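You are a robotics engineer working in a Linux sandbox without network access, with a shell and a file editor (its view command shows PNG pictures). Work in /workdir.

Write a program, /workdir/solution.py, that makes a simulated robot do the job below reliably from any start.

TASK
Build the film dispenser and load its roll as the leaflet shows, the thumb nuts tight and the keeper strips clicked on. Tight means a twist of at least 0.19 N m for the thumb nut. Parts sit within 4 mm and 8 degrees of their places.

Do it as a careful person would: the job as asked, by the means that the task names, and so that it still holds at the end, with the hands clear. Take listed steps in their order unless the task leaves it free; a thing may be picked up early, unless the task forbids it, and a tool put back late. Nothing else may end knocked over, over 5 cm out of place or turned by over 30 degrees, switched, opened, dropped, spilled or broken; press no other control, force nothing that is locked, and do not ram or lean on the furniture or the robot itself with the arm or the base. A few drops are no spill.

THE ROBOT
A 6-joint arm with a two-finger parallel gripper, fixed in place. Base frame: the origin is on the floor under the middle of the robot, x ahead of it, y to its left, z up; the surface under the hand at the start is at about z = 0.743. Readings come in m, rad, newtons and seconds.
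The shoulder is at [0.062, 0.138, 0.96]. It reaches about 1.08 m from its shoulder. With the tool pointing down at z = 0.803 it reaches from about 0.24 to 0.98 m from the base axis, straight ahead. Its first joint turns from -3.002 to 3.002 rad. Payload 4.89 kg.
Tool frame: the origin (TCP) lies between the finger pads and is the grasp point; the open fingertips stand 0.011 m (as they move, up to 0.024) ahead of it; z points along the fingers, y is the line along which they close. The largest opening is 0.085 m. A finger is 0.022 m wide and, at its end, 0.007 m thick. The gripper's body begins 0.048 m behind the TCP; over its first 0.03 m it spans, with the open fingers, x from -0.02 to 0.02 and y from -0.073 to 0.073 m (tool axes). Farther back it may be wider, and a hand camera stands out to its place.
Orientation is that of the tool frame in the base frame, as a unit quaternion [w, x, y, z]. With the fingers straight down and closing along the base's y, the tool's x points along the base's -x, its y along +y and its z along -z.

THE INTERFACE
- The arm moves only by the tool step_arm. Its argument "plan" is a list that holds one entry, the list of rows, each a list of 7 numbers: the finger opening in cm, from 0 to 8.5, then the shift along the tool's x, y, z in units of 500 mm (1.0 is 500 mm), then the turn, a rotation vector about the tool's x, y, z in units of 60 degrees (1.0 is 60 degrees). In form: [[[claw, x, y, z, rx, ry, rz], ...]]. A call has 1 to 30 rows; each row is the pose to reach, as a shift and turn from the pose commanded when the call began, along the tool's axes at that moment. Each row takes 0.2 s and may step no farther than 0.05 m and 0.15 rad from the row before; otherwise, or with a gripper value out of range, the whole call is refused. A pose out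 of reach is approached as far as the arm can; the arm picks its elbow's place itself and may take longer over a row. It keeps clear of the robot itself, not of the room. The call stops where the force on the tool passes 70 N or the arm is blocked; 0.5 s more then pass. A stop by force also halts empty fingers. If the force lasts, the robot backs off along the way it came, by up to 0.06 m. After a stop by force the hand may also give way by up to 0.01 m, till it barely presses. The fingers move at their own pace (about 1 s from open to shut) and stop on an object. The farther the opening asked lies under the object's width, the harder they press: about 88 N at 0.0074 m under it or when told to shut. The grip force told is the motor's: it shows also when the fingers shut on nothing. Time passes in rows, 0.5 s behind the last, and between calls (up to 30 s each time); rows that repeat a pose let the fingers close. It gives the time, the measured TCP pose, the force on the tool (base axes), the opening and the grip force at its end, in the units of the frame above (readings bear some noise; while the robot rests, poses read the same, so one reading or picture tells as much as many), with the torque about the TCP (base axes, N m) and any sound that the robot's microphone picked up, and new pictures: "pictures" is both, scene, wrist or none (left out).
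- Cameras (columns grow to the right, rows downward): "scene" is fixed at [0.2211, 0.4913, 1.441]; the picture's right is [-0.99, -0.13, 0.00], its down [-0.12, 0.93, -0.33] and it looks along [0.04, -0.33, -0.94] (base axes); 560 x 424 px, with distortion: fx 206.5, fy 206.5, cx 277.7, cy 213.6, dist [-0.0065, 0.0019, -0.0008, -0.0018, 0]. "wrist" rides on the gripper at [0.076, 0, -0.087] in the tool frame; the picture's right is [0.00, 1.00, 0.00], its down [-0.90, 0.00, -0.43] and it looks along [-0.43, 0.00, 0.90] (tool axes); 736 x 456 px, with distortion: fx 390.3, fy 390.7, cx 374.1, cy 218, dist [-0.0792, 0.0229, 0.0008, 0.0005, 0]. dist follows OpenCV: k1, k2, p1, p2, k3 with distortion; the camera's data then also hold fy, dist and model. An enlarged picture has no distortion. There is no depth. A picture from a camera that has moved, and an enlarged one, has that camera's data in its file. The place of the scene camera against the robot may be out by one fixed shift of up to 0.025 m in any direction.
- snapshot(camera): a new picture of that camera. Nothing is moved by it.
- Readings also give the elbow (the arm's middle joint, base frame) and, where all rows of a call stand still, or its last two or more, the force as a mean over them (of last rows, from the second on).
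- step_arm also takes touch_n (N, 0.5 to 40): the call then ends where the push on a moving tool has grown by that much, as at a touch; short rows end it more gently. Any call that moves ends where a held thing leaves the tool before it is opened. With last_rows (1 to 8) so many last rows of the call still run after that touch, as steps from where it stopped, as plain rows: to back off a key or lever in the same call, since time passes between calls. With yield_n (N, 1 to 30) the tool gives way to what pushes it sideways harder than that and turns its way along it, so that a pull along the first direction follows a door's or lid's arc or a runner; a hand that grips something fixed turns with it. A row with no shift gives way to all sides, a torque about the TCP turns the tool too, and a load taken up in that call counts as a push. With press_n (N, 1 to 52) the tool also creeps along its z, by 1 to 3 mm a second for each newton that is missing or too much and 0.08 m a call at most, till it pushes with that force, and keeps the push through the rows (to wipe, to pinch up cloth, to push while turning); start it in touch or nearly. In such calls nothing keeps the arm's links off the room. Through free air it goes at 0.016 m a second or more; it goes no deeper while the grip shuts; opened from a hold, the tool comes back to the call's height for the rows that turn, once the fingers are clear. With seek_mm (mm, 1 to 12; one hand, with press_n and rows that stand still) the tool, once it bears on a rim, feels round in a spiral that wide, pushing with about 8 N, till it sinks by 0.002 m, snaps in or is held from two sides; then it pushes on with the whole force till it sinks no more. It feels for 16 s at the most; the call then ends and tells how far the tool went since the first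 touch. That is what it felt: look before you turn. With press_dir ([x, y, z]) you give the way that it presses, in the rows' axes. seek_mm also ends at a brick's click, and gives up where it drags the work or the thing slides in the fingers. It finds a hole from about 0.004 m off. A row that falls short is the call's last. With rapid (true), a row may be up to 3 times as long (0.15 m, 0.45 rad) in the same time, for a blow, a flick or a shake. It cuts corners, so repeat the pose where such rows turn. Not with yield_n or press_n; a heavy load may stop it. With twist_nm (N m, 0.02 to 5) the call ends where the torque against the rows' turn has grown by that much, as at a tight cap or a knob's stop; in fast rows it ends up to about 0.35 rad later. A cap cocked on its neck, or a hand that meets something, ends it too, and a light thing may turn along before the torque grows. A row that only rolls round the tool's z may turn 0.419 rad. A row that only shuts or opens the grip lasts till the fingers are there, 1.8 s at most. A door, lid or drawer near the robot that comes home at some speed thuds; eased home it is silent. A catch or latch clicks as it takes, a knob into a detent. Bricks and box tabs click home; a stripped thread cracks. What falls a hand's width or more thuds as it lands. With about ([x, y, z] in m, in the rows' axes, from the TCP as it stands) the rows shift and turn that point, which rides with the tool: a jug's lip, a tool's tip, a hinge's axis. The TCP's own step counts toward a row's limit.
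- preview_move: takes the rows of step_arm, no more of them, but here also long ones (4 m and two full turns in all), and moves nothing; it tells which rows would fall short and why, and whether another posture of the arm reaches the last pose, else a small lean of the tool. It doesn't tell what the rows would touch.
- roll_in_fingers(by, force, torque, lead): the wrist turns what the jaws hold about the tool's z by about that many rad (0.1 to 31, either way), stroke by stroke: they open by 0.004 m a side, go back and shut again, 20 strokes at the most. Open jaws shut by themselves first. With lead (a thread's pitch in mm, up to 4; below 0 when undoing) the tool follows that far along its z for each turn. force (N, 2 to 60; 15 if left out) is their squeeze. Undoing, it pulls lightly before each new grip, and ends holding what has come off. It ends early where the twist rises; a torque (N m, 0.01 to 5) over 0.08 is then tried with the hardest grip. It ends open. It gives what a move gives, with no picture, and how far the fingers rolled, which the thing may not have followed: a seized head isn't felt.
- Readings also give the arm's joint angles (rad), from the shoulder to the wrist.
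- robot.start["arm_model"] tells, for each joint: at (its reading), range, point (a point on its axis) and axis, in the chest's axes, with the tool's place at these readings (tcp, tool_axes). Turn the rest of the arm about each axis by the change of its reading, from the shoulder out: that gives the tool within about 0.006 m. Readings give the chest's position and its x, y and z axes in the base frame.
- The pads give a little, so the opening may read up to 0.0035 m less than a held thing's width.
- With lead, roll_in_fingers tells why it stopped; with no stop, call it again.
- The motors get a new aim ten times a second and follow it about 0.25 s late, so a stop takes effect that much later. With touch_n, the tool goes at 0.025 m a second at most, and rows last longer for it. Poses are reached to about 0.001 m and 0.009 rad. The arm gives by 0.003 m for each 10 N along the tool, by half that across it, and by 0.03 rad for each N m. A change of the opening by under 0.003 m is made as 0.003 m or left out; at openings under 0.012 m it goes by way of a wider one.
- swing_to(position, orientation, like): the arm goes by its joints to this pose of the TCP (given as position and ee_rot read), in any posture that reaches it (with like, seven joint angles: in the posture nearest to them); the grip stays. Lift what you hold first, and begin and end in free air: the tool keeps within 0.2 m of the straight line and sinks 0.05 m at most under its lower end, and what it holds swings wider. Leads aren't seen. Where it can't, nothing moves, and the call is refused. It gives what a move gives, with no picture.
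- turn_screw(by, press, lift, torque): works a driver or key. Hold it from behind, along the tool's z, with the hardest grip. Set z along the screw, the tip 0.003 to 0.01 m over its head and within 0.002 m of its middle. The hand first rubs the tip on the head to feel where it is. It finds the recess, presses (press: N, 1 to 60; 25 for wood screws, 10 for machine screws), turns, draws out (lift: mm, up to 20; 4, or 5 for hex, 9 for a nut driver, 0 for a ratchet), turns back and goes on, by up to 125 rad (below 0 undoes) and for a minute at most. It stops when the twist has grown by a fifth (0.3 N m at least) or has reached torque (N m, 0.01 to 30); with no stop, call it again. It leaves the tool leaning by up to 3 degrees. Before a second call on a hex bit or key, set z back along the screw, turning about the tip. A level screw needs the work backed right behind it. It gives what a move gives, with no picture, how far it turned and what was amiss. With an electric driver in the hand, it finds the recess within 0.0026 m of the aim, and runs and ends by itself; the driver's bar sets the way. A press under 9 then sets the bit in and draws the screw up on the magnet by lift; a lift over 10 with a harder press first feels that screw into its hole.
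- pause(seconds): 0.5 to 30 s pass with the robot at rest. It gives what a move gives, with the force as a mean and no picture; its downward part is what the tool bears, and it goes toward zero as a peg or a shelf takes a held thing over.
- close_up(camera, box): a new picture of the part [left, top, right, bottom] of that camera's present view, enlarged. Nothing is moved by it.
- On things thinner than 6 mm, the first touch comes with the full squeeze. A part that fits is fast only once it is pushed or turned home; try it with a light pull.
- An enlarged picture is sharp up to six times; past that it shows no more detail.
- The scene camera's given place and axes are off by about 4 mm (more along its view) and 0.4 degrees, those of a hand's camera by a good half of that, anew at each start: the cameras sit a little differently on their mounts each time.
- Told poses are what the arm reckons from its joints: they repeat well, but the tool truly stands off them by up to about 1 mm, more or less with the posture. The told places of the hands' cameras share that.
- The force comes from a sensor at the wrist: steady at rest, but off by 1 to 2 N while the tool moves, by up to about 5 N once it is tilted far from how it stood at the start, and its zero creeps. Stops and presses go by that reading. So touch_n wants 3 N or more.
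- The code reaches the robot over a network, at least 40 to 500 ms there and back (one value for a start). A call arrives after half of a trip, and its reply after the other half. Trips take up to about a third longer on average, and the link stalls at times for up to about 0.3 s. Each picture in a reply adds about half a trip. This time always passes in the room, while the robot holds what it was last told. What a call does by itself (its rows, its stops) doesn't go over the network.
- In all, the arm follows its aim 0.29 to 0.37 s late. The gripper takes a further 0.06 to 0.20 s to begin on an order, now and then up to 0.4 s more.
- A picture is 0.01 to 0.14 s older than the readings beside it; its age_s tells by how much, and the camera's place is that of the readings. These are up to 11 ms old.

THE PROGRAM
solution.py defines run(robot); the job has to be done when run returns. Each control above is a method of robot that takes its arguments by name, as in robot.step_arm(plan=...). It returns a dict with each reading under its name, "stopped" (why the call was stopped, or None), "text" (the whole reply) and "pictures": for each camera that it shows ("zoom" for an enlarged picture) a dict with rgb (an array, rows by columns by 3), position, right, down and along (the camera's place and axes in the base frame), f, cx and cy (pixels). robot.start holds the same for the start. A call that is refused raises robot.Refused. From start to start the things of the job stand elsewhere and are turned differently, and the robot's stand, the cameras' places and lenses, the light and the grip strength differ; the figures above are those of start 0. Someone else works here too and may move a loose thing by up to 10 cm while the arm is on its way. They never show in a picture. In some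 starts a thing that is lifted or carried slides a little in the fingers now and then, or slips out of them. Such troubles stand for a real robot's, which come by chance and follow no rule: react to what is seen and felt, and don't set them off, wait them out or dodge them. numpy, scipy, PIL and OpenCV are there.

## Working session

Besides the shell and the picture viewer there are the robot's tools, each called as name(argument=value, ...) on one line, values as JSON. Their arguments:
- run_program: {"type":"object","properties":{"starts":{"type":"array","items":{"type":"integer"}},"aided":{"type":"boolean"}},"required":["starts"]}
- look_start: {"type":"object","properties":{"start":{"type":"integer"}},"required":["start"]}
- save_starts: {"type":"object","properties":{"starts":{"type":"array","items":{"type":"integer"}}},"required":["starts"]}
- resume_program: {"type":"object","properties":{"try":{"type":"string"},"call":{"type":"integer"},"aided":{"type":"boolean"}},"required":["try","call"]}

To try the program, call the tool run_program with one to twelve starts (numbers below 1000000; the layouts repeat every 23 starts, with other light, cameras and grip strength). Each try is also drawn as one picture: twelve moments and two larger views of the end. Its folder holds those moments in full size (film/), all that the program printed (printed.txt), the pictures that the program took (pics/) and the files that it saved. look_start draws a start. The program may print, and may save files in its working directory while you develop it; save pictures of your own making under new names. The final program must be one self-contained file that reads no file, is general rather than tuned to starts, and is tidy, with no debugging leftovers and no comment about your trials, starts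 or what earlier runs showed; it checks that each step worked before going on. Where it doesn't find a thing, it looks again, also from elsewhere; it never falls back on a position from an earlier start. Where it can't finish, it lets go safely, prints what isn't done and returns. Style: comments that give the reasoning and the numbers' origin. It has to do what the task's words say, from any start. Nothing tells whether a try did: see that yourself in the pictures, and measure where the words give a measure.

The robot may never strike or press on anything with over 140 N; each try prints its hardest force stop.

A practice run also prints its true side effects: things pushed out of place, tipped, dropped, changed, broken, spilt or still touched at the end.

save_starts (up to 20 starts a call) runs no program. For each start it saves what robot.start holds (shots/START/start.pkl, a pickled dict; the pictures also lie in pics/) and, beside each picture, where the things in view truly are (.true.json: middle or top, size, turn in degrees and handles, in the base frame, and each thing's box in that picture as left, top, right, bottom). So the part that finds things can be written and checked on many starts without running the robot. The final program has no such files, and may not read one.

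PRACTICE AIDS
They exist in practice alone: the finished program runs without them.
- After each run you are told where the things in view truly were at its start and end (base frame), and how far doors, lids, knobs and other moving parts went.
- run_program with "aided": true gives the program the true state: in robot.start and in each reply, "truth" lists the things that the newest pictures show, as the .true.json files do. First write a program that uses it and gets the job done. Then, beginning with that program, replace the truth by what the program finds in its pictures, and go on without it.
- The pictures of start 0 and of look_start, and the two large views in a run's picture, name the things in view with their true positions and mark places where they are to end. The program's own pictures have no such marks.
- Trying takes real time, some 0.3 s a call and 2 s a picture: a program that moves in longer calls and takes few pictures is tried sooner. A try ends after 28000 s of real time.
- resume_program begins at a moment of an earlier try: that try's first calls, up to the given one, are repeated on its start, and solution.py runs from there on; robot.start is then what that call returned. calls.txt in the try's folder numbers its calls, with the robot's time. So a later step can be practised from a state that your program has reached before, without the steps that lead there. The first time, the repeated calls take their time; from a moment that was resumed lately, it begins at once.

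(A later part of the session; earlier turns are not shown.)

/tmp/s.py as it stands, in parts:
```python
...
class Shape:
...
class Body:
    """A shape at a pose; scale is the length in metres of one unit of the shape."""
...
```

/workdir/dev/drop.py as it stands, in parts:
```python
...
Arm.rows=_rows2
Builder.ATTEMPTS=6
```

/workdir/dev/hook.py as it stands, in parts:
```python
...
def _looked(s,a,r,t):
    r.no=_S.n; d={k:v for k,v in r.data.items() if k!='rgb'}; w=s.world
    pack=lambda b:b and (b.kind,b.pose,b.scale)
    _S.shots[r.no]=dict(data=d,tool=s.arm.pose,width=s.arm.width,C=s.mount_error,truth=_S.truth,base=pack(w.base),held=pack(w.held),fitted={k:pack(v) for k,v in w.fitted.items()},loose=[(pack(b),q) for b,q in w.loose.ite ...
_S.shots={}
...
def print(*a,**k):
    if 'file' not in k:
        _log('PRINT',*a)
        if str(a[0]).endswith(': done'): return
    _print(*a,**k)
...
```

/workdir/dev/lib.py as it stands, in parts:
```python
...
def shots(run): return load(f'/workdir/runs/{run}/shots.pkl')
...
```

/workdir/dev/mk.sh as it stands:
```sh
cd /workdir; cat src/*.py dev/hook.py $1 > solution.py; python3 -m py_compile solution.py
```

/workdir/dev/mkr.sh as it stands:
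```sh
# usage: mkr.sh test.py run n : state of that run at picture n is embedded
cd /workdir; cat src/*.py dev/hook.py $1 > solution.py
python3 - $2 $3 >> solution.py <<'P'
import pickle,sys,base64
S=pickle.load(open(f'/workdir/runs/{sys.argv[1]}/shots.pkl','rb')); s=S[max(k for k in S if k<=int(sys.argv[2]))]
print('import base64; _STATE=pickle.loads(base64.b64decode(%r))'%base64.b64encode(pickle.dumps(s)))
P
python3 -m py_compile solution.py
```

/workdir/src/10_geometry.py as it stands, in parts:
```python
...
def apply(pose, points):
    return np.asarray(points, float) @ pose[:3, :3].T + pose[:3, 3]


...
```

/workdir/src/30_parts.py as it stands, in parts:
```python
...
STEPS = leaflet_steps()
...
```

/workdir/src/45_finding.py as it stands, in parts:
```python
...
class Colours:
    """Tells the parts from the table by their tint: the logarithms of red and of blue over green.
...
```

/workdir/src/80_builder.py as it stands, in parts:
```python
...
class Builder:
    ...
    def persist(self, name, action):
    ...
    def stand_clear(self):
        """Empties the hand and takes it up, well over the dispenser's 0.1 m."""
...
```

```bash
cd /workdir; cat > dev/dragtest.py <<'E'

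def _restore(B):
    s=_STATE; w=B.world; un=lambda t:t and Body(*t)
    w.base=un(s['base']); w.held=None; w.fitted={k:un(v) for k,v in s['fitted'].items()}; w.loose={un(b):q for b,q in s['loose']}
    sh=Shape(); sh.boxes=s['leaflet'][2]; w.leaflet=Body('leaflet',*s['leaflet'][:2],sh)
    B.eyes.colours=Colours.__new__(Colours); vars(B.eyes.colours).update(s['colours'])
    B.eyes.bench=s['bench']; B.eyes.mount_error=s['C']
    w.outline=s.get('outline')
    if w.outline is None: w.outline=apply(s['bench'],np.array([(-.55,-.3,0),(.55,-.3,0),(.55,.3,0),(-.55,.3,0)]))[:,:2].astype(np.float32)
    B.done=[t for t in STEPS if t.name in w.fitted]; B.tight={t for t in B.done if t.kind=='nut'}
def _run(robot):
    robot.start["pictures"]=robot.snapshot(camera="wrist")["pictures"]
    B=Builder(robot); _restore(B); B.screw_down=lambda step:True
    step=[t for t in STEPS if t not in B.done][0]
    B.failed_grips=[]
    try: B.persist(step.name, functools.partial(B.bring, step)); print('brought')
    except Setback as e: print(e)
    B.stand_clear()
E
sed -i 's/bench=s.bench,held_width/bench=s.bench,outline=w.outline,held_width/' dev/hook.py
sed -n 260,275p runs/047_start324/calls.txt | cut -c1-120; sh dev/mkr.sh dev/dragtest.py 047_start324 272
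```

```text
260 501.9 s step_arm
261 503.0 s step_arm
262 504.8 s step_arm
263 505.9 s step_arm
264 507.7 s step_arm
265 508.7 s step_arm
266 510.2 s step_arm
267 515.4 s step_arm
268 516.3 s step_arm
269 518.3 s step_arm
270 518.4 s snapshot
271 522.8 s step_arm
272 524.1 s step_arm
273 524.1 s snapshot
274 526.4 s step_arm
275 526.5 s snapshot
```

resume_program(try="047_start324", call=269, aided=true)

```text
start 324: the program ran to its end; ended at 558 s after 29 calls; force stops 0; side effects: none; picture: runs/049_start324/film.png
truly, at the start (base frame, m): dispenser base middle [0.635, 0.281, 0.758], turned -51.0 degrees; side cheek middle [0.446, 0.495, 0.765], turned -167.0 degrees; side cheek middle [0.499, 0.63, 0.765], turned 48.0 degrees; cradle roller middle [0.854, 0.076, 0.764], turned -36.0 degrees; guide bar middle [0.669, 0.005, 0.749], turned -34.0 degrees; cradle roller middle [0.888, 0.123, 0.764], turned -36.0 degrees; guide bar middle [0.823, 0.032, 0.759], turned -36.0 degrees; narrow film roll middle [0.987, 0.241, 0.767], turned 22.0 degrees; dish post middle [0.29, 0.586, 0.761], turned -89.0 degrees; cup dish middle [0.341, 0.434, 0.754], turned -117.0 degrees; thumb nut middle [0.255, 0.512, 0.752], turned -155.0 degrees; thumb nut middle [0.357, 0.57, 0.752], turned 123.0 degrees; thumb nut middle [0.337, 0.612, 0.752], turned 145.0 degrees; thumb nut middle [0.41, 0.604, 0.752], turned 75.0 degrees; keeper strip middle [0.439, 0.242, 0.749], turned 15.0 degrees; keeper strip middle [0.571, 0.108, 0.749], turned 45.0 degrees
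truly, at the end (base frame, m): dispenser base middle [0.634, 0.281, 0.758], turned -51.0 degrees; side cheek middle [0.592, 0.393, 0.775], turned 129.0 degrees; side cheek middle [0.734, 0.217, 0.775], turned -51.0 degrees; cradle roller middle [0.854, 0.076, 0.764], turned -36.0 degrees; guide bar middle [0.669, 0.005, 0.749], turned -34.0 degrees; cradle roller middle [0.888, 0.123, 0.764], turned -36.0 degrees; guide bar middle [0.823, 0.032, 0.759], turned -36.0 degrees; narrow film roll middle [0.987, 0.241, 0.767], turned 22.0 degrees; dish post middle [0.29, 0.586, 0.761], turned -89.0 degrees; cup dish middle [0.341, 0.434, 0.754], turned -117.0 degrees; thumb nut middle [0.557, 0.383, 0.767], turned 53.0 degrees; thumb nut middle [0.768, 0.226, 0.773], turned 72.0 degrees; thumb nut middle [0.575, 0.27, 0.766], turned 102.0 degrees; keeper strip middle [0.439, 0.242, 0.749], turned 15.0 degrees; keeper strip middle [0.571, 0.108, 0.749], turned 45.0 degrees; roller rest middle [0.866, 0.092, 0.75], turned -36.0 degrees
brought
calls 29 clock 558.2 wall 353 cpu 3
```

```bash
cd /workdir; cut -c1-220 runs/049_start324/log.txt; python3 - <<'E'
import pickle,numpy as np
S=pickle.load(open('runs/047_start324/shots.pkl','rb'))
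for k in (270,273,275):
    print(k,[(b[0],np.round(b[1][:3,3],3),round(q,2)) for b,q in S[k]['loose'] if b[0]=='nut'])
E
```

```text
[1 0s]  grip nut [357.5 571.6 750.7] r 0.64 cost 0.0 fits 1 lean 0 roll 0.1 open+18 t 0.1
[6 525s]   fit fit_closely nut 0.92/0.97 n 118 [ -0.5  -0.8   0.6   6.4 -29.2   0. ] err [ 0.   0.8 -0.7] tilt 0 pic [4, 6]
[6 525s]  grip nut [356.8 570.8 751.4] r 0.64 cost 0.0 fits 1 lean 0 roll 0.1 open+18 t 0.1
[9 529s]   fit last_look nut 0.91/0.97 n 76 [0.3 0.2 0.  0.  0.  0. ] err [ 0.1  1.  -0.6] tilt 0 pic [9]
[14 536s]    step_arm {'touch_n': 6} [356.8 571.1 772.1] F [-0.4 -1.2  1.3] Mz 0.01 w 0.0416 0.1 []
[21 547s]   fit locate_held nut 0.81/0.86 n 70 [-1.4 -0.   1.  -0.4 14.3  0. ] err [ 1.3  0.8 -0.5] tilt 0 pic [21]
[21 547s]   fit locate_held nut 0.78/0.84 n 68 [-1.6 -0.   1.4 -2.1 31.4  0.1] err [ 1.5  0.8 -0.8] tilt 0 pic [21]
[21 547s]   fit locate_base base 0.88/0.96 n 606 [-0.9 -1.   0.   0.   0.   1.3] err [-1.4  0.6  2.1] tilt 0 pic [21]
[21 547s]   fit locate_seat base 0.96/0.98 n 190 [ 0.6 -0.3  0.   0.   0.  -2.1] err [-1.2  0.3  2.1] tilt 0 pic [21]
[26 554s]    step_arm {'touch_n': 4.5} [767.6 226.9 792.9] F [ 2.9 -1.7  1.3] Mz 0.02 w 0.0239 57.1 ['stopped in row 8: the force on the tool changed by as much as was asked; the commanded pose now lies on the ro']
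[26 554s]  lower short 5.7
[28 557s] PRINT brought
270 [('nut', array([0.357, 0.572, 0.742]), np.float64(0.81))]
273 [('nut', array([0.357, 0.572, 0.742]), np.float64(0.81)), ('nut', array([0.571, 0.27 , 0.753]), np.float64(0.45))]
275 [('nut', array([0.357, 0.572, 0.742]), np.float64(0.81)), ('nut', array([0.571, 0.27 , 0.753]), np.float64(0.45))]
```

```bash
cd /workdir; sh dev/mkr.sh dev/dragtest.py 047_start324 273
```

```text
(no output)
```

resume_program(try="047_start324", call=269, aided=true)

```text
start 324: the program ran to its end; ended at 689 s after 100 calls; force stops 0; side effects: none; picture: runs/050_start324/film.png
truly, at the start (base frame, m): dispenser base middle [0.635, 0.281, 0.758], turned -51.0 degrees; side cheek middle [0.446, 0.495, 0.765], turned -167.0 degrees; side cheek middle [0.499, 0.63, 0.765], turned 48.0 degrees; cradle roller middle [0.854, 0.076, 0.764], turned -36.0 degrees; guide bar middle [0.669, 0.005, 0.749], turned -34.0 degrees; cradle roller middle [0.888, 0.123, 0.764], turned -36.0 degrees; guide bar middle [0.823, 0.032, 0.759], turned -36.0 degrees; narrow film roll middle [0.987, 0.241, 0.767], turned 22.0 degrees; dish post middle [0.29, 0.586, 0.761], turned -89.0 degrees; cup dish middle [0.341, 0.434, 0.754], turned -117.0 degrees; thumb nut middle [0.255, 0.512, 0.752], turned -155.0 degrees; thumb nut middle [0.357, 0.57, 0.752], turned 123.0 degrees; thumb nut middle [0.337, 0.612, 0.752], turned 145.0 degrees; thumb nut middle [0.41, 0.604, 0.752], turned 75.0 degrees; keeper strip middle [0.439, 0.242, 0.749], turned 15.0 degrees; keeper strip middle [0.571, 0.108, 0.749], turned 45.0 degrees
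truly, at the end (base frame, m): dispenser base middle [0.634, 0.281, 0.758], turned -51.0 degrees; side cheek middle [0.592, 0.393, 0.775], turned 129.0 degrees; side cheek middle [0.734, 0.217, 0.775], turned -51.0 degrees; cradle roller middle [0.854, 0.076, 0.764], turned -36.0 degrees; guide bar middle [0.669, 0.005, 0.749], turned -34.0 degrees; cradle roller middle [0.888, 0.123, 0.764], turned -36.0 degrees; guide bar middle [0.823, 0.032, 0.759], turned -36.0 degrees; narrow film roll middle [0.987, 0.241, 0.767], turned 22.0 degrees; dish post middle [0.29, 0.586, 0.761], turned -89.0 degrees; cup dish middle [0.341, 0.434, 0.754], turned -117.0 degrees; thumb nut middle [0.557, 0.383, 0.767], turned 53.0 degrees; thumb nut middle [0.768, 0.226, 0.773], turned 71.0 degrees; thumb nut middle [0.447, 0.416, 0.755], turned -60.0 degrees; keeper strip middle [0.439, 0.242, 0.749], turned 15.0 degrees; keeper strip middle [0.571, 0.108, 0.749], turned 45.0 degrees; roller rest middle [0.866, 0.092, 0.75], turned -36.0 degrees
rear right nut: the fingers met something
rear right nut: the fingers met something
rear right nut: the nut slipped out of the fingers
brought
calls 100 clock 689.0 wall 125 cpu 36
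```

```bash
cd /workdir; cut -c1-220 runs/050_start324/log.txt
```

```text
[1 0s]  grip nut [571.4 269.5 761.5] r 0.58 cost 0.2 fits 1 lean 0 roll 1.0 open+18 t 0.5
[6 524s]   fit fit_closely nut 0.39/0.56 n 114 [  1.1   0.1  -1.  -45.1  34.4   0. ] err [-2.5 -0.3 -5.5] tilt 90 pic [4, 6]
[6 524s]  grip nut [574.5 269.8 764.7] r 0.58 cost 13.6 fits 0 lean 44 roll 0.0 open+18 t 0.1
[9 533s]   fit last_look nut 0.91/0.96 n 79 [0.1 2.  0.  0.  0.  0. ] err [ 2.   0.8 -1.3] tilt 90 pic [9]
[12 538s]    step_arm {'touch_n': 6} [558.8 266.5 788.4] F [-2.   0.   3.3] Mz -0.07 w 0.0416 0.1 ['stopped in row 1: the force on the tool changed by as much as was asked; the commanded pose now lies on the ro']
[13 539s] PRINT rear right nut: the fingers met something
[13 539s]  grip nut [574.5 269.8 764.7] r 0.58 cost 15.0 fits 0 lean 44 roll 0.0 open+18 t 0.1
[18 545s]   fit fit_closely nut 0.77/0.83 n 133 [ 0.2 -0.3  0.8  5.8  0.1 -2. ] err [-0.3  0.2 -0.6] tilt 90 pic [16, 18]
[18 545s]  grip nut [574.3 269.6 765.4] r 0.58 cost 14.2 fits 0 lean 44 roll 0.0 open+18 t 0.1
[21 550s]   fit last_look nut 0.91/0.98 n 81 [-0.1  0.6  0.   0.   0.   0. ] err [ 0.3  0.4 -0.6] tilt 90 pic [21]
[24 555s]    step_arm {'touch_n': 6} [558.1 266.4 788.5] F [-1.9  0.6  2.9] Mz -0.11 w 0.0416 0.1 ['stopped in row 1: the force on the tool changed by as much as was asked; the commanded pose now lies on the ro']
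[25 556s] PRINT rear right nut: the fingers met something
[25 556s]  grip nut [574.3 269.6 765.4] r 0.58 cost 15.7 fits 0 lean 44 roll 0.0 open+18 t 0.1
[30 562s]   fit fit_closely nut 0.79/0.82 n 133 [-0.2 -0.  -0.1  8.1  0.  -1.6] err [-0.3  0.4 -0.7] tilt 90 pic [28, 30]
[30 562s]  grip nut [574.2 269.8 765.2] r 0.58 cost 15.7 fits 0 lean 44 roll 0.0 open+18 t 0.1
[30 562s]  grip nut [599.1 267.3 765.2] r 0.60 cost 13.4 fits 0 lean 44 roll 0.0 open+6 t 0.1
[30 562s]  grip nut [619.  265.4 765.2] r 0.62 cost 7.1 fits 0 lean 44 roll 0.0 open+18 t 0.0
[30 562s]  grip nut [593.5 285.6 765.2] r 0.61 cost 7.4 fits 0 lean 44 roll 0.0 open+11 t 0.0
[30 562s]  grip nut [608.9 298.4 765.2] r 0.62 cost 11.9 fits 0 lean 12 roll 0.1 open+18 t 0.1
[30 562s]  grip nut [576.6 294.6 765.2] r 0.59 cost 7.4 fits 0 lean 44 roll 0.1 open+11 t 0.0
[30 562s]  grip nut [578.5 314.6 765.2] r 0.61 cost 17.6 fits 0 lean 44 roll 0.1 open+18 t 0.2
[30 562s]  grip nut [558.3 289.1 765.2] r 0.58 cost 7.1 fits 0 lean 44 roll 0.1 open+18 t 0.0
[30 562s]  grip nut [545.6 304.5 765.2] r 0.57 cost 7.1 fits 0 lean 44 roll 0.1 open+18 t 0.0
[30 562s]  grip nut [549.3 272.2 765.2] r 0.56 cost 7.1 fits 0 lean 44 roll 0.0 open+18 t 0.0
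[30 562s]  grip nut [529.4 274.1 765.2] r 0.54 cost 7.1 fits 0 lean 44 roll 0.1 open+18 t 0.0
[30 562s]  grip nut [554.9 253.9 765.2] r 0.56 cost 7.1 fits 0 lean 44 roll 0.0 open+18 t 0.0
[30 562s]  grip nut [539.4 241.2 765.2] r 0.54 cost 7.1 fits 0 lean 44 roll -0.0 open+18 t 0.0
[33 572s]    step_arm {'touch_n': 4.5} [574.5 269.6 801.1] F [ 0.2 -1.9  1.4] Mz 0.02 w 0.0 47.5 ['stopped in row 9: the force on the tool changed by as much as was asked; the commanded pose now lies on the ro']
[33 572s]  lower short -0.3
[34 573s]    step_arm {'press_n': 3} [574.5 269.6 801.1] F [-0.4 -1.9  3.6] Mz 0.02 w 0.0 78.7 []
[36 577s]  grip nut [554.9 253.9 765.2] r 0.56 cost 7.1 fits 0 lean 44 roll 0.0 open+18 t 0.0
[41 583s]   fit fit_closely nut 0.34/0.47 n 120 [-6.8  2.4 -3.9 64.1  0.8 -0. ] err [ 1.2  0.6 -0.6] tilt 180 pic [39, 41]
[41 583s]  grip nut [554.3 261.3 761.4] r 0.56 cost 22.1 fits 0 lean 44 roll -0.0 open+18 t 1.2
[44 594s]   fit last_look nut 0.68/0.80 n 85 [1.  0.1 0.  0.  0.  0. ] err [ 0.3  0.4 -0.6] tilt 180 pic [44]
[46 597s]    step_arm {'touch_n': 6} [538.7 257.4 781.2] F [-1.6  0.5  3.2] Mz -0.09 w 0.0416 0.1 []
[52 604s]    step_arm {} [538.8 257.3 802.7] F [-1.4  1.1  2. ] Mz -0.17 w 0.0179 0.1 ['stopped in row 2: the held thing left the tool; the commanded pose is now the measured one']
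[52 604s] PRINT rear right nut: the nut slipped out of the fingers
[55 609s]  grip nut [553.9 258.9 760.9] r 0.56 cost 0.7 fits 1 lean 0 roll 1.3 open+18 t 0.5
[60 616s]   fit fit_closely nut 0.73/0.86 n 84 [  0.8  -0.1  -5.9 -58.2  46.7   0. ] err [-0.3 -0.2 -6.9] tilt 180 pic [58, 60]
[60 616s]  grip nut [554.8 259.  760.8] r 0.56 cost 23.0 fits 0 lean 44 roll 0.6 open+18 t 2.5
[63 626s]   fit last_look nut 0.91/0.94 n 69 [-0.1 -0.1  0.   0.   0.   0. ] err [-0.3 -0.2 -1.2] tilt 180 pic [63]
[66 630s]    step_arm {'touch_n': 6} [566.7 247.4 780. ] F [0.5 0.2 1.3] Mz 0.06 w 0.0423 0.2 []
[75 646s]    step_arm {'touch_n': 4.5} [430.4 406.  771.6] F [-1.7  0.9  3.8] Mz -0.17 w 0.0239 50.5 ['stopped in row 11: the force on the tool changed by as much as was asked; the commanded pose now lies on the r']
[75 646s]  lower short -0.2
[77 649s]  grip nut [450.1 418.  756.3] r 0.57 cost 6.7 fits 0 lean 44 roll 0.0 open+18 t 0.0
[77 649s]  grip nut [357.5 571.6 750.7] r 0.64 cost 0.0 fits 1 lean 0 roll 0.1 open+18 t 0.1
[82 655s]   fit fit_closely nut 0.91/0.96 n 118 [ -0.6  -0.7   0.9   4.3 -31.1   0. ] err [-0.1  0.9 -0.4] tilt 0 pic [80, 82]
[82 655s]  grip nut [356.7 570.8 751.6] r 0.64 cost 0.0 fits 1 lean 0 roll 0.1 open+18 t 0.1
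[85 660s]   fit last_look nut 0.95/1.00 n 76 [0.2 0.  0.  0.  0.  0. ] err [-0.1  0.8 -0.4] tilt 0 pic [85]
[87 663s]    step_arm {'touch_n': 6} [356.6 571.  771.1] F [ 0.1 -0.7  0.1] Mz 0.02 w 0.0421 0.1 []
[93 675s]   fit locate_held nut 0.81/0.90 n 70 [-1.8 -0.1  0.7  0.1 10.9  0. ] err [ 1.7  0.4 -1.2] tilt 0 pic [93]
[93 675s]   fit locate_held nut 0.78/0.87 n 67 [-1.9 -0.1  0.9  0.2 25.7  0. ] err [ 1.8  0.4 -1.5] tilt 0 pic [93]
[93 675s]   fit locate_base base 0.87/0.95 n 609 [-0.9 -1.   0.   0.   0.   1.5] err [-1.4  0.7  2.1] tilt 0 pic [93]
[93 675s]   fit locate_seat base 0.96/0.98 n 190 [ 0.6 -0.3  0.   0.   0.  -2.1] err [-1.1  0.3  2.1] tilt 0 pic [93]
[96 679s]    step_arm {'touch_n': 4.5} [766.8 226.5 800. ] F [ 0.3 -0.8  1.1] Mz 0.01 w 0.0239 50.4 ['stopped in row 5: the force on the tool changed by as much as was asked; the commanded pose now lies on the ro']
[96 679s]  lower short 13.2
[97 685s]    step_arm {'press_n': 8, 'seek_mm': 3} [767.2 226.3 792.3] F [-2.1 -1.2  2.2] Mz 0.05 w 0.0237 50.8 ['the tool went since the first touch: [0.0001, -0.0001, 0.0]', 'stopped in row 4: it sank and bears again, 
[99 688s] PRINT brought
```

```bash
cd /workdir; grep -n "PRINT\| grip keeper\|INJECT" runs/036_start243/log.txt | cut -c1-160 | tail -32 | head -14; python3 - <<'E'
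import pickle,numpy as np
S=pickle.load(open('runs/036_start243/shots.pkl','rb'))
for k in S:
  if 615<k<650: print(k,[(b[0],np.round(b[1][:3,3],3),round(q,2)) for b,q in S[k]['loose'] if b[0]=='keeper'])
E
sed -n 615,640p runs/036_start243/calls.txt | tr '\n' ';'
```

```text
263:[406 886s] PRINT front right nut: done
273:[428 927s] INJECT roller [356. 164.  49.]
274:[428 927s] PRINT rear roller: the roller slipped out of the fingers
294:[457 981s] PRINT rear roller: done
302:[495 1065s] PRINT front roller: the roller has been moved
321:[523 1112s] PRINT front roller: done
331:[543 1155s] INJECT bar [-0. 86. 79.]
332:[543 1155s] PRINT rear bar: the bar slipped out of the fingers
351:[572 1206s] PRINT rear bar: done
369:[610 1275s] PRINT front bar: done
439:[618 1289s]  grip keeper [ 457.7 -242.6  752. ] r 0.47 cost 0.2 fits 1 lean 0 roll 1.4 open+18 t 0.0
440:[618 1289s]  grip keeper [571.5 -93.7 752.3] r 0.52 cost 0.2 fits 1 lean 0 roll -1.2 open+18 t 0.0
443:[629 1310s]  grip keeper [567.5 -93.7 750.9] r 0.52 cost 0.2 fits 1 lean 0 roll -1.2 open+18 t 0.0
446:[644 1335s] INJECT keeper [-87.  37.  78.]
616 [('keeper', array([ 0.572, -0.094,  0.746]), np.float64(0.76)), ('keeper', array([ 0.458, -0.243,  0.746]), np.float64(0.77))]
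618 [('keeper', array([ 0.572, -0.094,  0.746]), np.float64(0.76)), ('keeper', array([ 0.458, -0.243,  0.746]), np.float64(0.77))]
621 [('keeper', array([ 0.572, -0.094,  0.746]), np.float64(0.76)), ('keeper', array([ 0.458, -0.243,  0.746]), np.float64(0.77))]
623 [('keeper', array([ 0.572, -0.094,  0.746]), np.float64(0.76)), ('keeper', array([ 0.458, -0.243,  0.746]), np.float64(0.77))]
626 [('keeper', array([ 0.458, -0.243,  0.746]), np.float64(0.77))]
629 [('keeper', array([ 0.458, -0.243,  0.746]), np.float64(0.77))]
632 [('keeper', array([ 0.458, -0.243,  0.746]), np.float64(0.77)), ('keeper', array([ 0.568, -0.094,  0.745]), 1.0)]
647 [('keeper', array([ 0.458, -0.243,  0.746]), np.float64(0.77))]
615 1284.9 s step_arm;616 1285.0 s snapshot;617 1289.0 s step_arm;618 1289.2 s snapshot;619 1294.5 s step_arm;620 1295.9 s step_arm;621 1296.0 s snapshot;622 1298.5 s step_arm;623 1298.7 s snapshot;624 1301.4 s step_arm;625 1302.8 s step_arm;626 1303.0 s close_up;627 1307.6 s step_arm;628 1309.8 s step_arm;629 1309.9 s close_up;630 1313.3 s step_arm;631 1314.8 s step_arm;632 1315.0 s snapshot;633 1316.8 s step_arm;634 1317.9 s step_arm;635 1319.9 s step_arm;636 1321.1 s step_arm;637 1322.3 s step_arm;638 1323.5 s step_arm;639 1324.7 s step_arm;640 1326.7 s step_arm;
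```

```bash
cd /workdir; sed -i 's/^Builder.ATTEMPTS=6/Builder.ATTEMPTS=8/' dev/drop.py; sh dev/mk.sh dev/drop.py
```

```text
(no output)
```

run_program(starts=[360,361,362,363,364,365,366,367], aided=true)

```text
start 360: the program ran to its end; ended at 1996 s after 944 calls; force stops 0; side effects: none; picture: runs/051_start360/film.png
truly, at the start (base frame, m): dispenser base middle [0.574, 0.412, 0.755], turned -44.0 degrees; side cheek middle [0.453, 0.63, 0.762], turned 126.0 degrees; side cheek middle [0.331, 0.759, 0.762], turned 167.0 degrees; cradle roller middle [0.793, 0.218, 0.762], turned -47.0 degrees; guide bar middle [0.636, 0.157, 0.746], turned -41.0 degrees; cradle roller middle [0.834, 0.257, 0.762], turned -47.0 degrees; guide bar middle [0.765, 0.131, 0.756], turned 121.0 degrees; narrow film roll middle [1.004, 0.267, 0.762], turned 100.0 degrees; dish post middle [0.234, 0.549, 0.758], turned 2.0 degrees; cup dish middle [0.231, 0.651, 0.751], turned -54.0 degrees; thumb nut middle [0.643, 0.566, 0.748], turned 10.0 degrees; thumb nut middle [0.325, 0.566, 0.748], turned -50.0 degrees; thumb nut middle [0.435, 0.728, 0.748], turned 67.0 degrees; thumb nut middle [0.275, 0.464, 0.748], turned -3.0 degrees; keeper strip middle [0.455, 0.297, 0.746], turned -107.0 degrees; keeper strip middle [0.597, 0.142, 0.746], turned 44.0 degrees
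truly, at the end (base frame, m): dispenser base middle [0.574, 0.413, 0.755], turned -44.0 degrees; side cheek middle [0.516, 0.525, 0.773], turned 135.0 degrees; side cheek middle [0.689, 0.357, 0.773], turned -44.0 degrees; cradle roller middle [0.617, 0.456, 0.776], turned -44.0 degrees; guide bar middle [0.565, 0.403, 0.782], turned 136.0 degrees; cradle roller middle [0.587, 0.426, 0.776], turned -44.0 degrees; guide bar middle [0.64, 0.478, 0.782], turned 136.0 degrees; narrow film roll middle [0.602, 0.441, 0.803], turned -44.0 degrees; dish post middle [0.523, 0.36, 0.769], turned -27.0 degrees; cup dish middle [0.523, 0.36, 0.794], turned -70.0 degrees; thumb nut middle [0.528, 0.56, 0.764], turned 100.0 degrees; thumb nut middle [0.675, 0.322, 0.764], turned -35.0 degrees; thumb nut middle [0.722, 0.371, 0.764], turned 84.0 degrees; thumb nut middle [0.481, 0.511, 0.764], turned 73.0 degrees; keeper strip middle [0.536, 0.505, 0.798], turned -45.0 degrees; keeper strip middle [0.669, 0.377, 0.798], turned 135.0 degrees
*DROP cheek at [-112.   36.   55.]
left cheek: the cheek slipped out of the fingers
*DROP roller at [38.  4. 79.]
rear roller: the roller slipped out of the fingers
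*DROP bar at [125.  61.  74.]
front bar: the bar slipped out of the fingers
front bar: the fingers met something
front bar: the fingers met something
front bar: the fingers met something
front bar: the fingers met something
front bar: the fingers met something
front bar: the fingers met something
*DROP keeper at [87. 37. 62.]
*DROP roll at [133.  86. 104.]
film roll: the roll slipped out of the fingers
*DROP dish at [ -0. -68.  70.]
dish: the dish slipped out of the fingers
dish: the dish has shifted in the fingers
The dispenser is built and loaded.
calls 944 clock 1996.2 wall 2074 cpu 370

start 361: the program ran to its end; ended at 2089 s after 1005 calls; force stops 0; side effects: none; picture: runs/051_start361/film.png
truly, at the start (base frame, m): dispenser base middle [0.7, 0.414, 0.749], turned -42.0 degrees; side cheek middle [0.578, 0.642, 0.756], turned 148.0 degrees; side cheek middle [0.446, 0.743, 0.756], turned -157.0 degrees; cradle roller middle [0.941, 0.163, 0.756], turned -53.0 degrees; guide bar middle [0.848, 0.082, 0.751], turned -65.0 degrees; cradle roller middle [0.99, 0.199, 0.756], turned -53.0 degrees; guide bar middle [0.895, 0.128, 0.75], turned -53.0 degrees; narrow film roll middle [1.093, 0.183, 0.765], turned -54.0 degrees; dish post middle [0.444, 0.587, 0.752], turned -179.0 degrees; cup dish middle [0.482, 0.501, 0.745], turned 87.0 degrees; thumb nut middle [0.726, 0.638, 0.742], turned -142.0 degrees; thumb nut middle [0.675, 0.776, 0.742], turned -100.0 degrees; thumb nut middle [0.288, 0.603, 0.742], turned 8.0 degrees; thumb nut middle [0.358, 0.598, 0.742], turned -7.0 degrees; keeper strip middle [0.518, 0.358, 0.74], turned 46.0 degrees; keeper strip middle [0.678, 0.233, 0.74], turned 55.0 degrees
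truly, at the end (base frame, m): dispenser base middle [0.7, 0.414, 0.749], turned -41.0 degrees; side cheek middle [0.64, 0.518, 0.766], turned 139.0 degrees; side cheek middle [0.812, 0.366, 0.766], turned -42.0 degrees; cradle roller middle [0.711, 0.427, 0.769], turned -41.0 degrees; guide bar middle [0.693, 0.404, 0.775], turned 139.0 degrees; cradle roller middle [0.74, 0.458, 0.769], turned -41.0 degrees; guide bar middle [0.76, 0.48, 0.775], turned 139.0 degrees; narrow film roll middle [0.726, 0.442, 0.795], turned -41.0 degrees; dish post middle [0.654, 0.361, 0.762], turned 154.0 degrees; cup dish middle [0.654, 0.361, 0.786], turned 60.0 degrees; thumb nut middle [0.606, 0.503, 0.758], turned 40.0 degrees; thumb nut middle [0.844, 0.38, 0.758], turned 107.0 degrees; thumb nut middle [0.801, 0.331, 0.758], turned 20.0 degrees; thumb nut middle [0.65, 0.552, 0.758], turned -174.0 degrees; keeper strip middle [0.792, 0.384, 0.79], turned 138.0 degrees; keeper strip middle [0.66, 0.501, 0.79], turned 139.0 degrees
*DROP nut at [-145.   56.   72.]
rear left nut: the nut slipped out of the fingers
front left nut: the nut has been moved
*DROP nut at [-127.    4.   42.]
front left nut: the nut slipped out of the fingers
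*DROP nut at [-199.   35.   35.]
front right nut: the nut slipped out of the fingers
*DROP roller at [275. -43.  44.]
rear roller: the roller slipped out of the fingers
*DROP roller at [ 0. 17. 68.]
front roller: the roller slipped out of the fingers
*DROP bar at [ 94. -43.  76.]
rear bar: the bar slipped out of the fingers
rear bar: the bar is not where it seemed to be
rear bar: the bar is not where it seemed to be
rear bar: the bar is not where it seemed to be
rear bar: the bar is not where it seemed to be
rear bar: the bar is not where it seemed to be
*DROP roll at [  0.  37. 106.]
film roll: the roll slipped out of the fingers
The dispenser is built and loaded.
calls 1005 clock 2088.7 wall 2252 cpu 525

start 362: the program ran to its end; ended at 1712 s after 777 calls; force stops 0; side effects: none; picture: runs/051_start362/film.png
truly, at the start (base frame, m): dispenser base middle [0.648, 0.358, 0.757], turned -38.0 degrees; side cheek middle [0.519, 0.567, 0.765], turned -31.0 degrees; side cheek middle [0.417, 0.665, 0.765], turned 48.0 degrees; cradle roller middle [0.885, 0.151, 0.763], turned -39.0 degrees; guide bar middle [0.763, 0.06, 0.748], turned -58.0 degrees; cradle roller middle [0.92, 0.194, 0.763], turned -39.0 degrees; guide bar middle [0.853, 0.11, 0.757], turned -39.0 degrees; narrow film roll middle [0.991, 0.373, 0.764], turned 141.0 degrees; dish post middle [0.296, 0.542, 0.761], turned -59.0 degrees; cup dish middle [0.384, 0.444, 0.753], turned -41.0 degrees; thumb nut middle [0.66, 0.552, 0.75], turned -150.0 degrees; thumb nut middle [0.353, 0.586, 0.75], turned 47.0 degrees; thumb nut middle [0.259, 0.675, 0.75], turned 57.0 degrees; thumb nut middle [0.541, 0.693, 0.75], turned -100.0 degrees; keeper strip middle [0.47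, 0.315, 0.748], turned 50.0 degrees; keeper strip middle [0.462, 0.268, 0.748], turned 47.0 degrees
truly, at the end (base frame, m): dispenser base middle [0.647, 0.358, 0.757], turned -38.0 degrees; side cheek middle [0.576, 0.466, 0.776], turned 142.0 degrees; side cheek middle [0.768, 0.313, 0.776], turned -39.0 degrees; cradle roller middle [0.685, 0.406, 0.779], turned -38.0 degrees; guide bar middle [0.639, 0.348, 0.785], turned 142.0 degrees; cradle roller middle [0.659, 0.373, 0.779], turned -38.0 degrees; guide bar middle [0.706, 0.432, 0.785], turned -38.0 degrees; narrow film roll middle [0.991, 0.373, 0.764], turned 141.0 degrees; dish post middle [0.296, 0.542, 0.761], turned -59.0 degrees; cup dish middle [0.384, 0.444, 0.753], turned -41.0 degrees; thumb nut middle [0.542, 0.448, 0.767], turned -114.0 degrees; thumb nut middle [0.759, 0.276, 0.767], turned 58.0 degrees; thumb nut middle [0.586, 0.502, 0.767], turned 48.0 degrees; thumb nut middle [0.802, 0.331, 0.767], turned 131.0 degrees; keeper strip middle [0.47, 0.315, 0.748], turned 50.0 degrees; keeper strip middle [0.585, 0.449, 0.765], turned -38.0 degrees
rear left nut: the nut has been moved
*DROP nut at [ 5. 81. 40.]
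rear right nut: the nut slipped out of the fingers
*DROP keeper at [-86.  37.  72.]
left keeper: the keeper slipped out of the fingers
left keeper: the fingers met something
left keeper: the fingers met something
left keeper: the fingers met something
left keeper: the fingers met something
left keeper: the fingers met something
left keeper: the fingers met something
left keeper: the fingers met something
left keeper: giving up
Not done: left keeper, right keeper, film roll, post, dish
calls 777 clock 1711.6 wall 1744 cpu 246

start 363: the program ran to its end; ended at 1862 s after 836 calls; force stops 0; side effects: none; picture: runs/051_start363/film.png
truly, at the start (base frame, m): dispenser base middle [0.717, 0.339, 0.759], turned -42.0 degrees; side cheek middle [0.579, 0.585, 0.766], turned -124.0 degrees; side cheek middle [0.501, 0.737, 0.766], turned -166.0 degrees; cradle roller middle [0.916, 0.113, 0.765], turned -40.0 degrees; guide bar middle [0.702, 0.131, 0.75], turned -40.0 degrees; cradle roller middle [0.95, 0.154, 0.765], turned -40.0 degrees; guide bar middle [0.978, 0.304, 0.75], turned -41.0 degrees; narrow film roll middle [0.991, 0.203, 0.775], turned -40.0 degrees; dish post middle [0.321, 0.508, 0.762], turned -71.0 degrees; cup dish middle [0.377, 0.439, 0.755], turned 110.0 degrees; thumb nut middle [0.299, 0.467, 0.753], turned -46.0 degrees; thumb nut middle [0.541, 0.436, 0.753], turned 52.0 degrees; thumb nut middle [0.376, 0.584, 0.753], turned -49.0 degrees; thumb nut middle [0.252, 0.635, 0.753], turned 142.0 degrees; keeper strip middle [0.546, 0.265, 0.75], turned 53.0 degrees; keeper strip middle [0.703, 0.076, 0.75], turned -127.0 degrees
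truly, at the end (base frame, m): dispenser base middle [0.727, 0.341, 0.759], turned -45.0 degrees; side cheek middle [0.674, 0.448, 0.776], turned 135.0 degrees; side cheek middle [0.833, 0.286, 0.776], turned -45.0 degrees; cradle roller middle [0.769, 0.38, 0.779], turned -46.0 degrees; guide bar middle [0.79, 0.401, 0.785], turned -45.0 degrees; cradle roller middle [0.74, 0.352, 0.779], turned -46.0 degrees; guide bar middle [0.719, 0.331, 0.785], turned -46.0 degrees; narrow film roll middle [0.754, 0.366, 0.804], turned -46.0 degrees; dish post middle [0.679, 0.292, 0.772], turned -101.0 degrees; cup dish middle [0.678, 0.292, 0.796], turned 79.0 degrees; thumb nut middle [0.641, 0.435, 0.768], turned -158.0 degrees; thumb nut middle [0.82, 0.253, 0.768], turned -108.0 degrees; thumb nut middle [0.866, 0.298, 0.768], turned 165.0 degrees; thumb nut middle [0.687, 0.48, 0.768], turned 24.0 degrees; keeper strip middle [0.815, 0.305, 0.799], turned 134.0 degrees; keeper strip middle [0.693, 0.429, 0.799], turned -46.0 degrees
*DROP cheek at [-399.   92.   44.]
left cheek: the cheek slipped out of the fingers
left cheek: the cheek has been moved
*DROP nut at [-127.   68.   66.]
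rear left nut: the nut slipped out of the fingers
*DROP roller at [195. -71.  45.]
front roller: the roller slipped out of the fingers
The dispenser is built and loaded.
calls 836 clock 1861.9 wall 1625 cpu 157

start 364: the program ran to its end; ended at 2114 s after 839 calls; force stops 0; side effects: none; picture: runs/051_start364/film.png
truly, at the start (base frame, m): dispenser base middle [0.664, 0.317, 0.751], turned -50.0 degrees; side cheek middle [0.559, 0.553, 0.758], turned 145.0 degrees; side cheek middle [0.313, 0.577, 0.758], turned -67.0 degrees; cradle roller middle [0.685, 0.021, 0.746], turned -67.0 degrees; guide bar middle [0.777, 0.005, 0.75], turned -44.0 degrees; cradle roller middle [0.962, 0.107, 0.756], turned 140.0 degrees; guide bar middle [0.81, 0.04, 0.75], turned -44.0 degrees; narrow film roll middle [1.05, 0.162, 0.757], turned -82.0 degrees; dish post middle [0.407, 0.712, 0.754], turned -116.0 degrees; cup dish middle [0.37, 0.345, 0.746], turned 29.0 degrees; thumb nut middle [0.629, 0.664, 0.743], turned 145.0 degrees; thumb nut middle [0.23, 0.497, 0.743], turned 79.0 degrees; thumb nut middle [0.563, 0.179, 0.743], turned -150.0 degrees; thumb nut middle [0.297, 0.441, 0.743], turned -143.0 degrees; keeper strip middle [0.49, 0.261, 0.74], turned 39.0 degrees; keeper strip middle [0.622, 0.071, 0.74], turned 32.0 degrees
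truly, at the end (base frame, m): dispenser base middle [0.664, 0.318, 0.751], turned -50.0 degrees; side cheek middle [0.779, 0.245, 0.77], turned -50.0 degrees; side cheek middle [0.615, 0.444, 0.77], turned 130.0 degrees; cradle roller middle [0.715, 0.359, 0.773], turned 130.0 degrees; guide bar middle [0.654, 0.308, 0.78], turned -50.0 degrees; cradle roller middle [0.68, 0.33, 0.773], turned 129.0 degrees; guide bar middle [0.741, 0.38, 0.78], turned -51.0 degrees; narrow film roll middle [0.697, 0.345, 0.802], turned 129.0 degrees; dish post middle [0.407, 0.712, 0.754], turned -116.0 degrees; cup dish middle [0.37, 0.345, 0.746], turned 29.0 degrees; thumb nut middle [0.576, 0.433, 0.76], turned 136.0 degrees; thumb nut middle [0.633, 0.479, 0.76], turned -62.0 degrees; keeper strip middle [0.634, 0.421, 0.796], turned 130.0 degrees; keeper strip middle [0.76, 0.268, 0.796], turned 130.0 degrees; leaflet middle [0.891, 0.516, 0.877], turned -53.0 degrees; roller rest middle [0.86, 0.092, 0.74], turned -44.0 degrees
*DROP cheek at [-112.   37.   65.]
left cheek: the cheek slipped out of the fingers
left cheek: the cheek has been moved
*DROP cheek at [ -3. -62.  62.]
right cheek: the cheek slipped out of the fingers
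front right nut: the nut slipped out of the fingers
*DROP roller at [196. -88.  56.]
front roller: the roller slipped out of the fingers
*DROP keeper at [-51. -52.  69.]
left keeper: the keeper slipped out of the fingers
*DROP roll at [ 0. 37. 94.]
film roll: the roll slipped out of the fingers
film roll: the roll has been moved
film roll: the roll has been moved
film roll: the roll has been moved
film roll: the roll has been moved
film roll: the roll has been moved
film roll: the roll has been moved
film roll: the roll has been moved
film roll: giving up
Not done: film roll, post, dish
calls 839 clock 2114.1 wall 2478 cpu 838

start 365: the program ran to its end; ended at 1853 s after 913 calls; force stops 0; side effects: none; picture: runs/051_start365/film.png
truly, at the start (base frame, m): dispenser base middle [0.65, 0.324, 0.763], turned -53.0 degrees; side cheek middle [0.541, 0.517, 0.77], turned 129.0 degrees; side cheek middle [0.423, 0.575, 0.77], turned 140.0 degrees; cradle roller middle [0.847, 0.116, 0.769], turned -56.0 degrees; guide bar middle [0.768, 0.064, 0.764], turned -56.0 degrees; cradle roller middle [0.892, 0.146, 0.769], turned -56.0 degrees; guide bar middle [0.758, -0.049, 0.754], turned -59.0 degrees; narrow film roll middle [1.057, 0.195, 0.769], turned 93.0 degrees; dish post middle [0.654, 0.65, 0.766], turned 36.0 degrees; cup dish middle [0.37, 0.343, 0.759], turned 11.0 degrees; thumb nut middle [0.326, 0.438, 0.757], turned 17.0 degrees; thumb nut middle [0.409, 0.463, 0.757], turned 121.0 degrees; thumb nut middle [0.553, 0.626, 0.757], turned 130.0 degrees; thumb nut middle [0.334, 0.504, 0.757], turned 96.0 degrees; keeper strip middle [0.502, 0.229, 0.754], turned 56.0 degrees; keeper strip middle [0.646, 0.102, 0.754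], turned 44.0 degrees
truly, at the end (base frame, m): dispenser base middle [0.649, 0.323, 0.763], turned -53.0 degrees; side cheek middle [0.609, 0.438, 0.781], turned 127.0 degrees; side cheek middle [0.749, 0.255, 0.781], turned -53.0 degrees; cradle roller middle [0.695, 0.36, 0.784], turned -53.0 degrees; guide bar middle [0.64, 0.315, 0.789], turned -53.0 degrees; cradle roller middle [0.662, 0.334, 0.783], turned -52.0 degrees; guide bar middle [0.72, 0.377, 0.789], turned -52.0 degrees; narrow film roll middle [0.68, 0.346, 0.809], turned 128.0 degrees; dish post middle [0.593, 0.281, 0.777], turned -74.0 degrees; cup dish middle [0.593, 0.28, 0.801], turned -13.0 degrees; thumb nut middle [0.626, 0.469, 0.772], turned -114.0 degrees; thumb nut middle [0.732, 0.223, 0.772], turned -69.0 degrees; thumb nut middle [0.574, 0.43, 0.772], turned -10.0 degrees; thumb nut middle [0.784, 0.263, 0.772], turned -85.0 degrees; keeper strip middle [0.625, 0.417, 0.804], turned 128.0 degrees; keeper strip middle [0.733, 0.276, 0.804], turned 127.0 degrees
*DROP roller at [ 0. 56. 78.]
rear roller: the roller slipped out of the fingers
*DROP roller at [208. -33.  56.]
front roller: the roller slipped out of the fingers
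*DROP bar at [  0. -13.  73.]
front bar: the bar slipped out of the fingers
*DROP keeper at [-23. -75.  76.]
left keeper: the keeper slipped out of the fingers
right keeper: the keeper is not where it seemed to be
*DROP dish at [-18. -82.  70.]
dish: the dish slipped out of the fingers
The dispenser is built and loaded.
calls 913 clock 1853.3 wall 1604 cpu 208

start 366: the program ran to its end; ended at 1884 s after 919 calls; force stops 0; side effects: none; picture: runs/051_start366/film.png
truly, at the start (base frame, m): dispenser base middle [0.668, 0.4, 0.751], turned -42.0 degrees; side cheek middle [0.573, 0.654, 0.758], turned -35.0 degrees; side cheek middle [0.469, 0.779, 0.758], turned 121.0 degrees; cradle roller middle [0.865, 0.209, 0.757], turned -38.0 degrees; guide bar middle [0.798, 0.124, 0.752], turned -38.0 degrees; cradle roller middle [0.903, 0.257, 0.757], turned -38.0 degrees; guide bar middle [0.788, 0.099, 0.749], turned 148.0 degrees; narrow film roll middle [1.083, 0.302, 0.757], turned -107.0 degrees; dish post middle [0.403, 0.69, 0.754], turned 94.0 degrees; cup dish middle [0.33, 0.46, 0.748], turned -74.0 degrees; thumb nut middle [0.314, 0.682, 0.745], turned 100.0 degrees; thumb nut middle [0.508, 0.562, 0.745], turned -88.0 degrees; thumb nut middle [0.347, 0.62, 0.745], turned 74.0 degrees; thumb nut middle [0.243, 0.675, 0.745], turned -159.0 degrees; keeper strip middle [0.446, 0.383, 0.742], turned -114.0 degrees; keeper strip middle [0.636, 0.194, 0.742], turned 49.0 degrees
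truly, at the end (base frame, m): dispenser base middle [0.667, 0.401, 0.751], turned -42.0 degrees; side cheek middle [0.606, 0.506, 0.769], turned 138.0 degrees; side cheek middle [0.777, 0.354, 0.769], turned -42.0 degrees; cradle roller middle [0.706, 0.445, 0.771], turned 138.0 degrees; guide bar middle [0.726, 0.466, 0.777], turned 138.0 degrees; cradle roller middle [0.677, 0.415, 0.771], turned -42.0 degrees; guide bar middle [0.658, 0.391, 0.777], turned -42.0 degrees; narrow film roll middle [0.693, 0.429, 0.797], turned 138.0 degrees; dish post middle [0.62, 0.349, 0.765], turned 50.0 degrees; cup dish middle [0.62, 0.349, 0.789], turned -100.0 degrees; thumb nut middle [0.617, 0.539, 0.76], turned 93.0 degrees; thumb nut middle [0.809, 0.368, 0.76], turned -128.0 degrees; thumb nut middle [0.766, 0.319, 0.76], turned 64.0 degrees; thumb nut middle [0.574, 0.49, 0.76], turned -175.0 degrees; keeper strip middle [0.626, 0.488, 0.792], turned -42.0 degrees; keeper strip middle [0.757, 0.371, 0.792], turned 138.0 degrees
*DROP nut at [127.   5.  53.]
front right nut: the nut slipped out of the fingers
*DROP roller at [ 119. -103.   45.]
rear roller: the roller slipped out of the fingers
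*DROP roller at [ 0. 17. 78.]
front roller: the roller slipped out of the fingers
*DROP bar at [137. -88.  40.]
rear bar: the bar slipped out of the fingers
*DROP keeper at [-86.  37.  73.]
left keeper: the keeper slipped out of the fingers
*DROP roll at [304. 128.  57.]
film roll: the roll slipped out of the fingers
*DROP post at [-218. -109.   39.]
post: the post slipped out of the fingers
The dispenser is built and loaded.
calls 919 clock 1883.5 wall 1681 cpu 208

start 367: the program ran to its end; ended at 2637 s after 967 calls; force stops 0; side effects: none; picture: runs/051_start367/film.png
truly, at the start (base frame, m): dispenser base middle [0.62, 0.316, 0.753], turned -55.0 degrees; side cheek middle [0.434, 0.494, 0.76], turned 134.0 degrees; side cheek middle [0.453, 0.684, 0.76], turned -26.0 degrees; cradle roller middle [0.657, 0.017, 0.749], turned -39.0 degrees; guide bar middle [0.748, 0.024, 0.755], turned -43.0 degrees; cradle roller middle [0.864, 0.149, 0.76], turned -43.0 degrees; guide bar middle [0.783, 0.061, 0.755], turned -43.0 degrees; narrow film roll middle [0.944, 0.241, 0.764], turned -118.0 degrees; dish post middle [0.354, 0.385, 0.756], turned 161.0 degrees; cup dish middle [0.198, 0.534, 0.75], turned -119.0 degrees; keeper strip middle [0.396, 0.268, 0.744], turned 46.0 degrees; keeper strip middle [0.584, 0.119, 0.744], turned 44.0 degrees; leaflet middle [0.786, 0.582, 0.878], turned -45.0 degrees
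truly, at the end (base frame, m): dispenser base middle [0.63, 0.309, 0.753], turned -56.0 degrees; side cheek middle [0.596, 0.428, 0.771], turned 124.0 degrees; side cheek middle [0.728, 0.233, 0.771], turned -56.0 degrees; cradle roller middle [0.645, 0.32, 0.774], turned -56.0 degrees; guide bar middle [0.706, 0.36, 0.78], turned -56.0 degrees; cradle roller middle [0.679, 0.341, 0.774], turned -56.0 degrees; guide bar middle [0.588, 0.287, 0.755], turned 148.0 degrees; narrow film roll middle [0.944, 0.241, 0.764], turned -118.0 degrees; dish post middle [0.354, 0.385, 0.756], turned 161.0 degrees; cup dish middle [0.198, 0.534, 0.75], turned -119.0 degrees; thumb nut middle [0.56, 0.421, 0.762], turned 74.0 degrees; thumb nut middle [0.764, 0.24, 0.762], turned 6.0 degrees; thumb nut middle [0.708, 0.202, 0.762], turned -39.0 degrees; keeper strip middle [0.396, 0.268, 0.744], turned 46.0 degrees; keeper strip middle [0.575, 0.11, 0.744], turned 47.0 degrees; roller rest middle [0.837, 0.119, 0.745], turned -43.0 degrees
*DROP cheek at [-267.   63.   42.]
right cheek: the cheek slipped out of the fingers
front left nut: the nut slipped out of the fingers
*DROP nut at [107.  -7.  77.]
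front right nut: the nut slipped out of the fingers
rear roller: the roller slipped out of the fingers
*DROP bar at [19. 48. 75.]
rear bar: the bar slipped out of the fingers
rear bar: the fingers met something
rear bar: the fingers met something
rear bar: the fingers met something
rear bar: the fingers met something
rear bar: the fingers met something
front bar: the fingers met something
*DROP bar at [ 3. 37. 79.]
front bar: the bar slipped out of the fingers
front bar: the bar slipped out of the fingers
front bar: the bar is not where it seemed to be
front bar: the bar is not where it seemed to be
front bar: the bar is not where it seemed to be
front bar: the bar is not where it seemed to be
front bar: the bar is not where it seemed to be
front bar: giving up
Not done: front bar, left keeper, right keeper, film roll, post, dish
calls 967 clock 2636.6 wall 3088 cpu 1134
```

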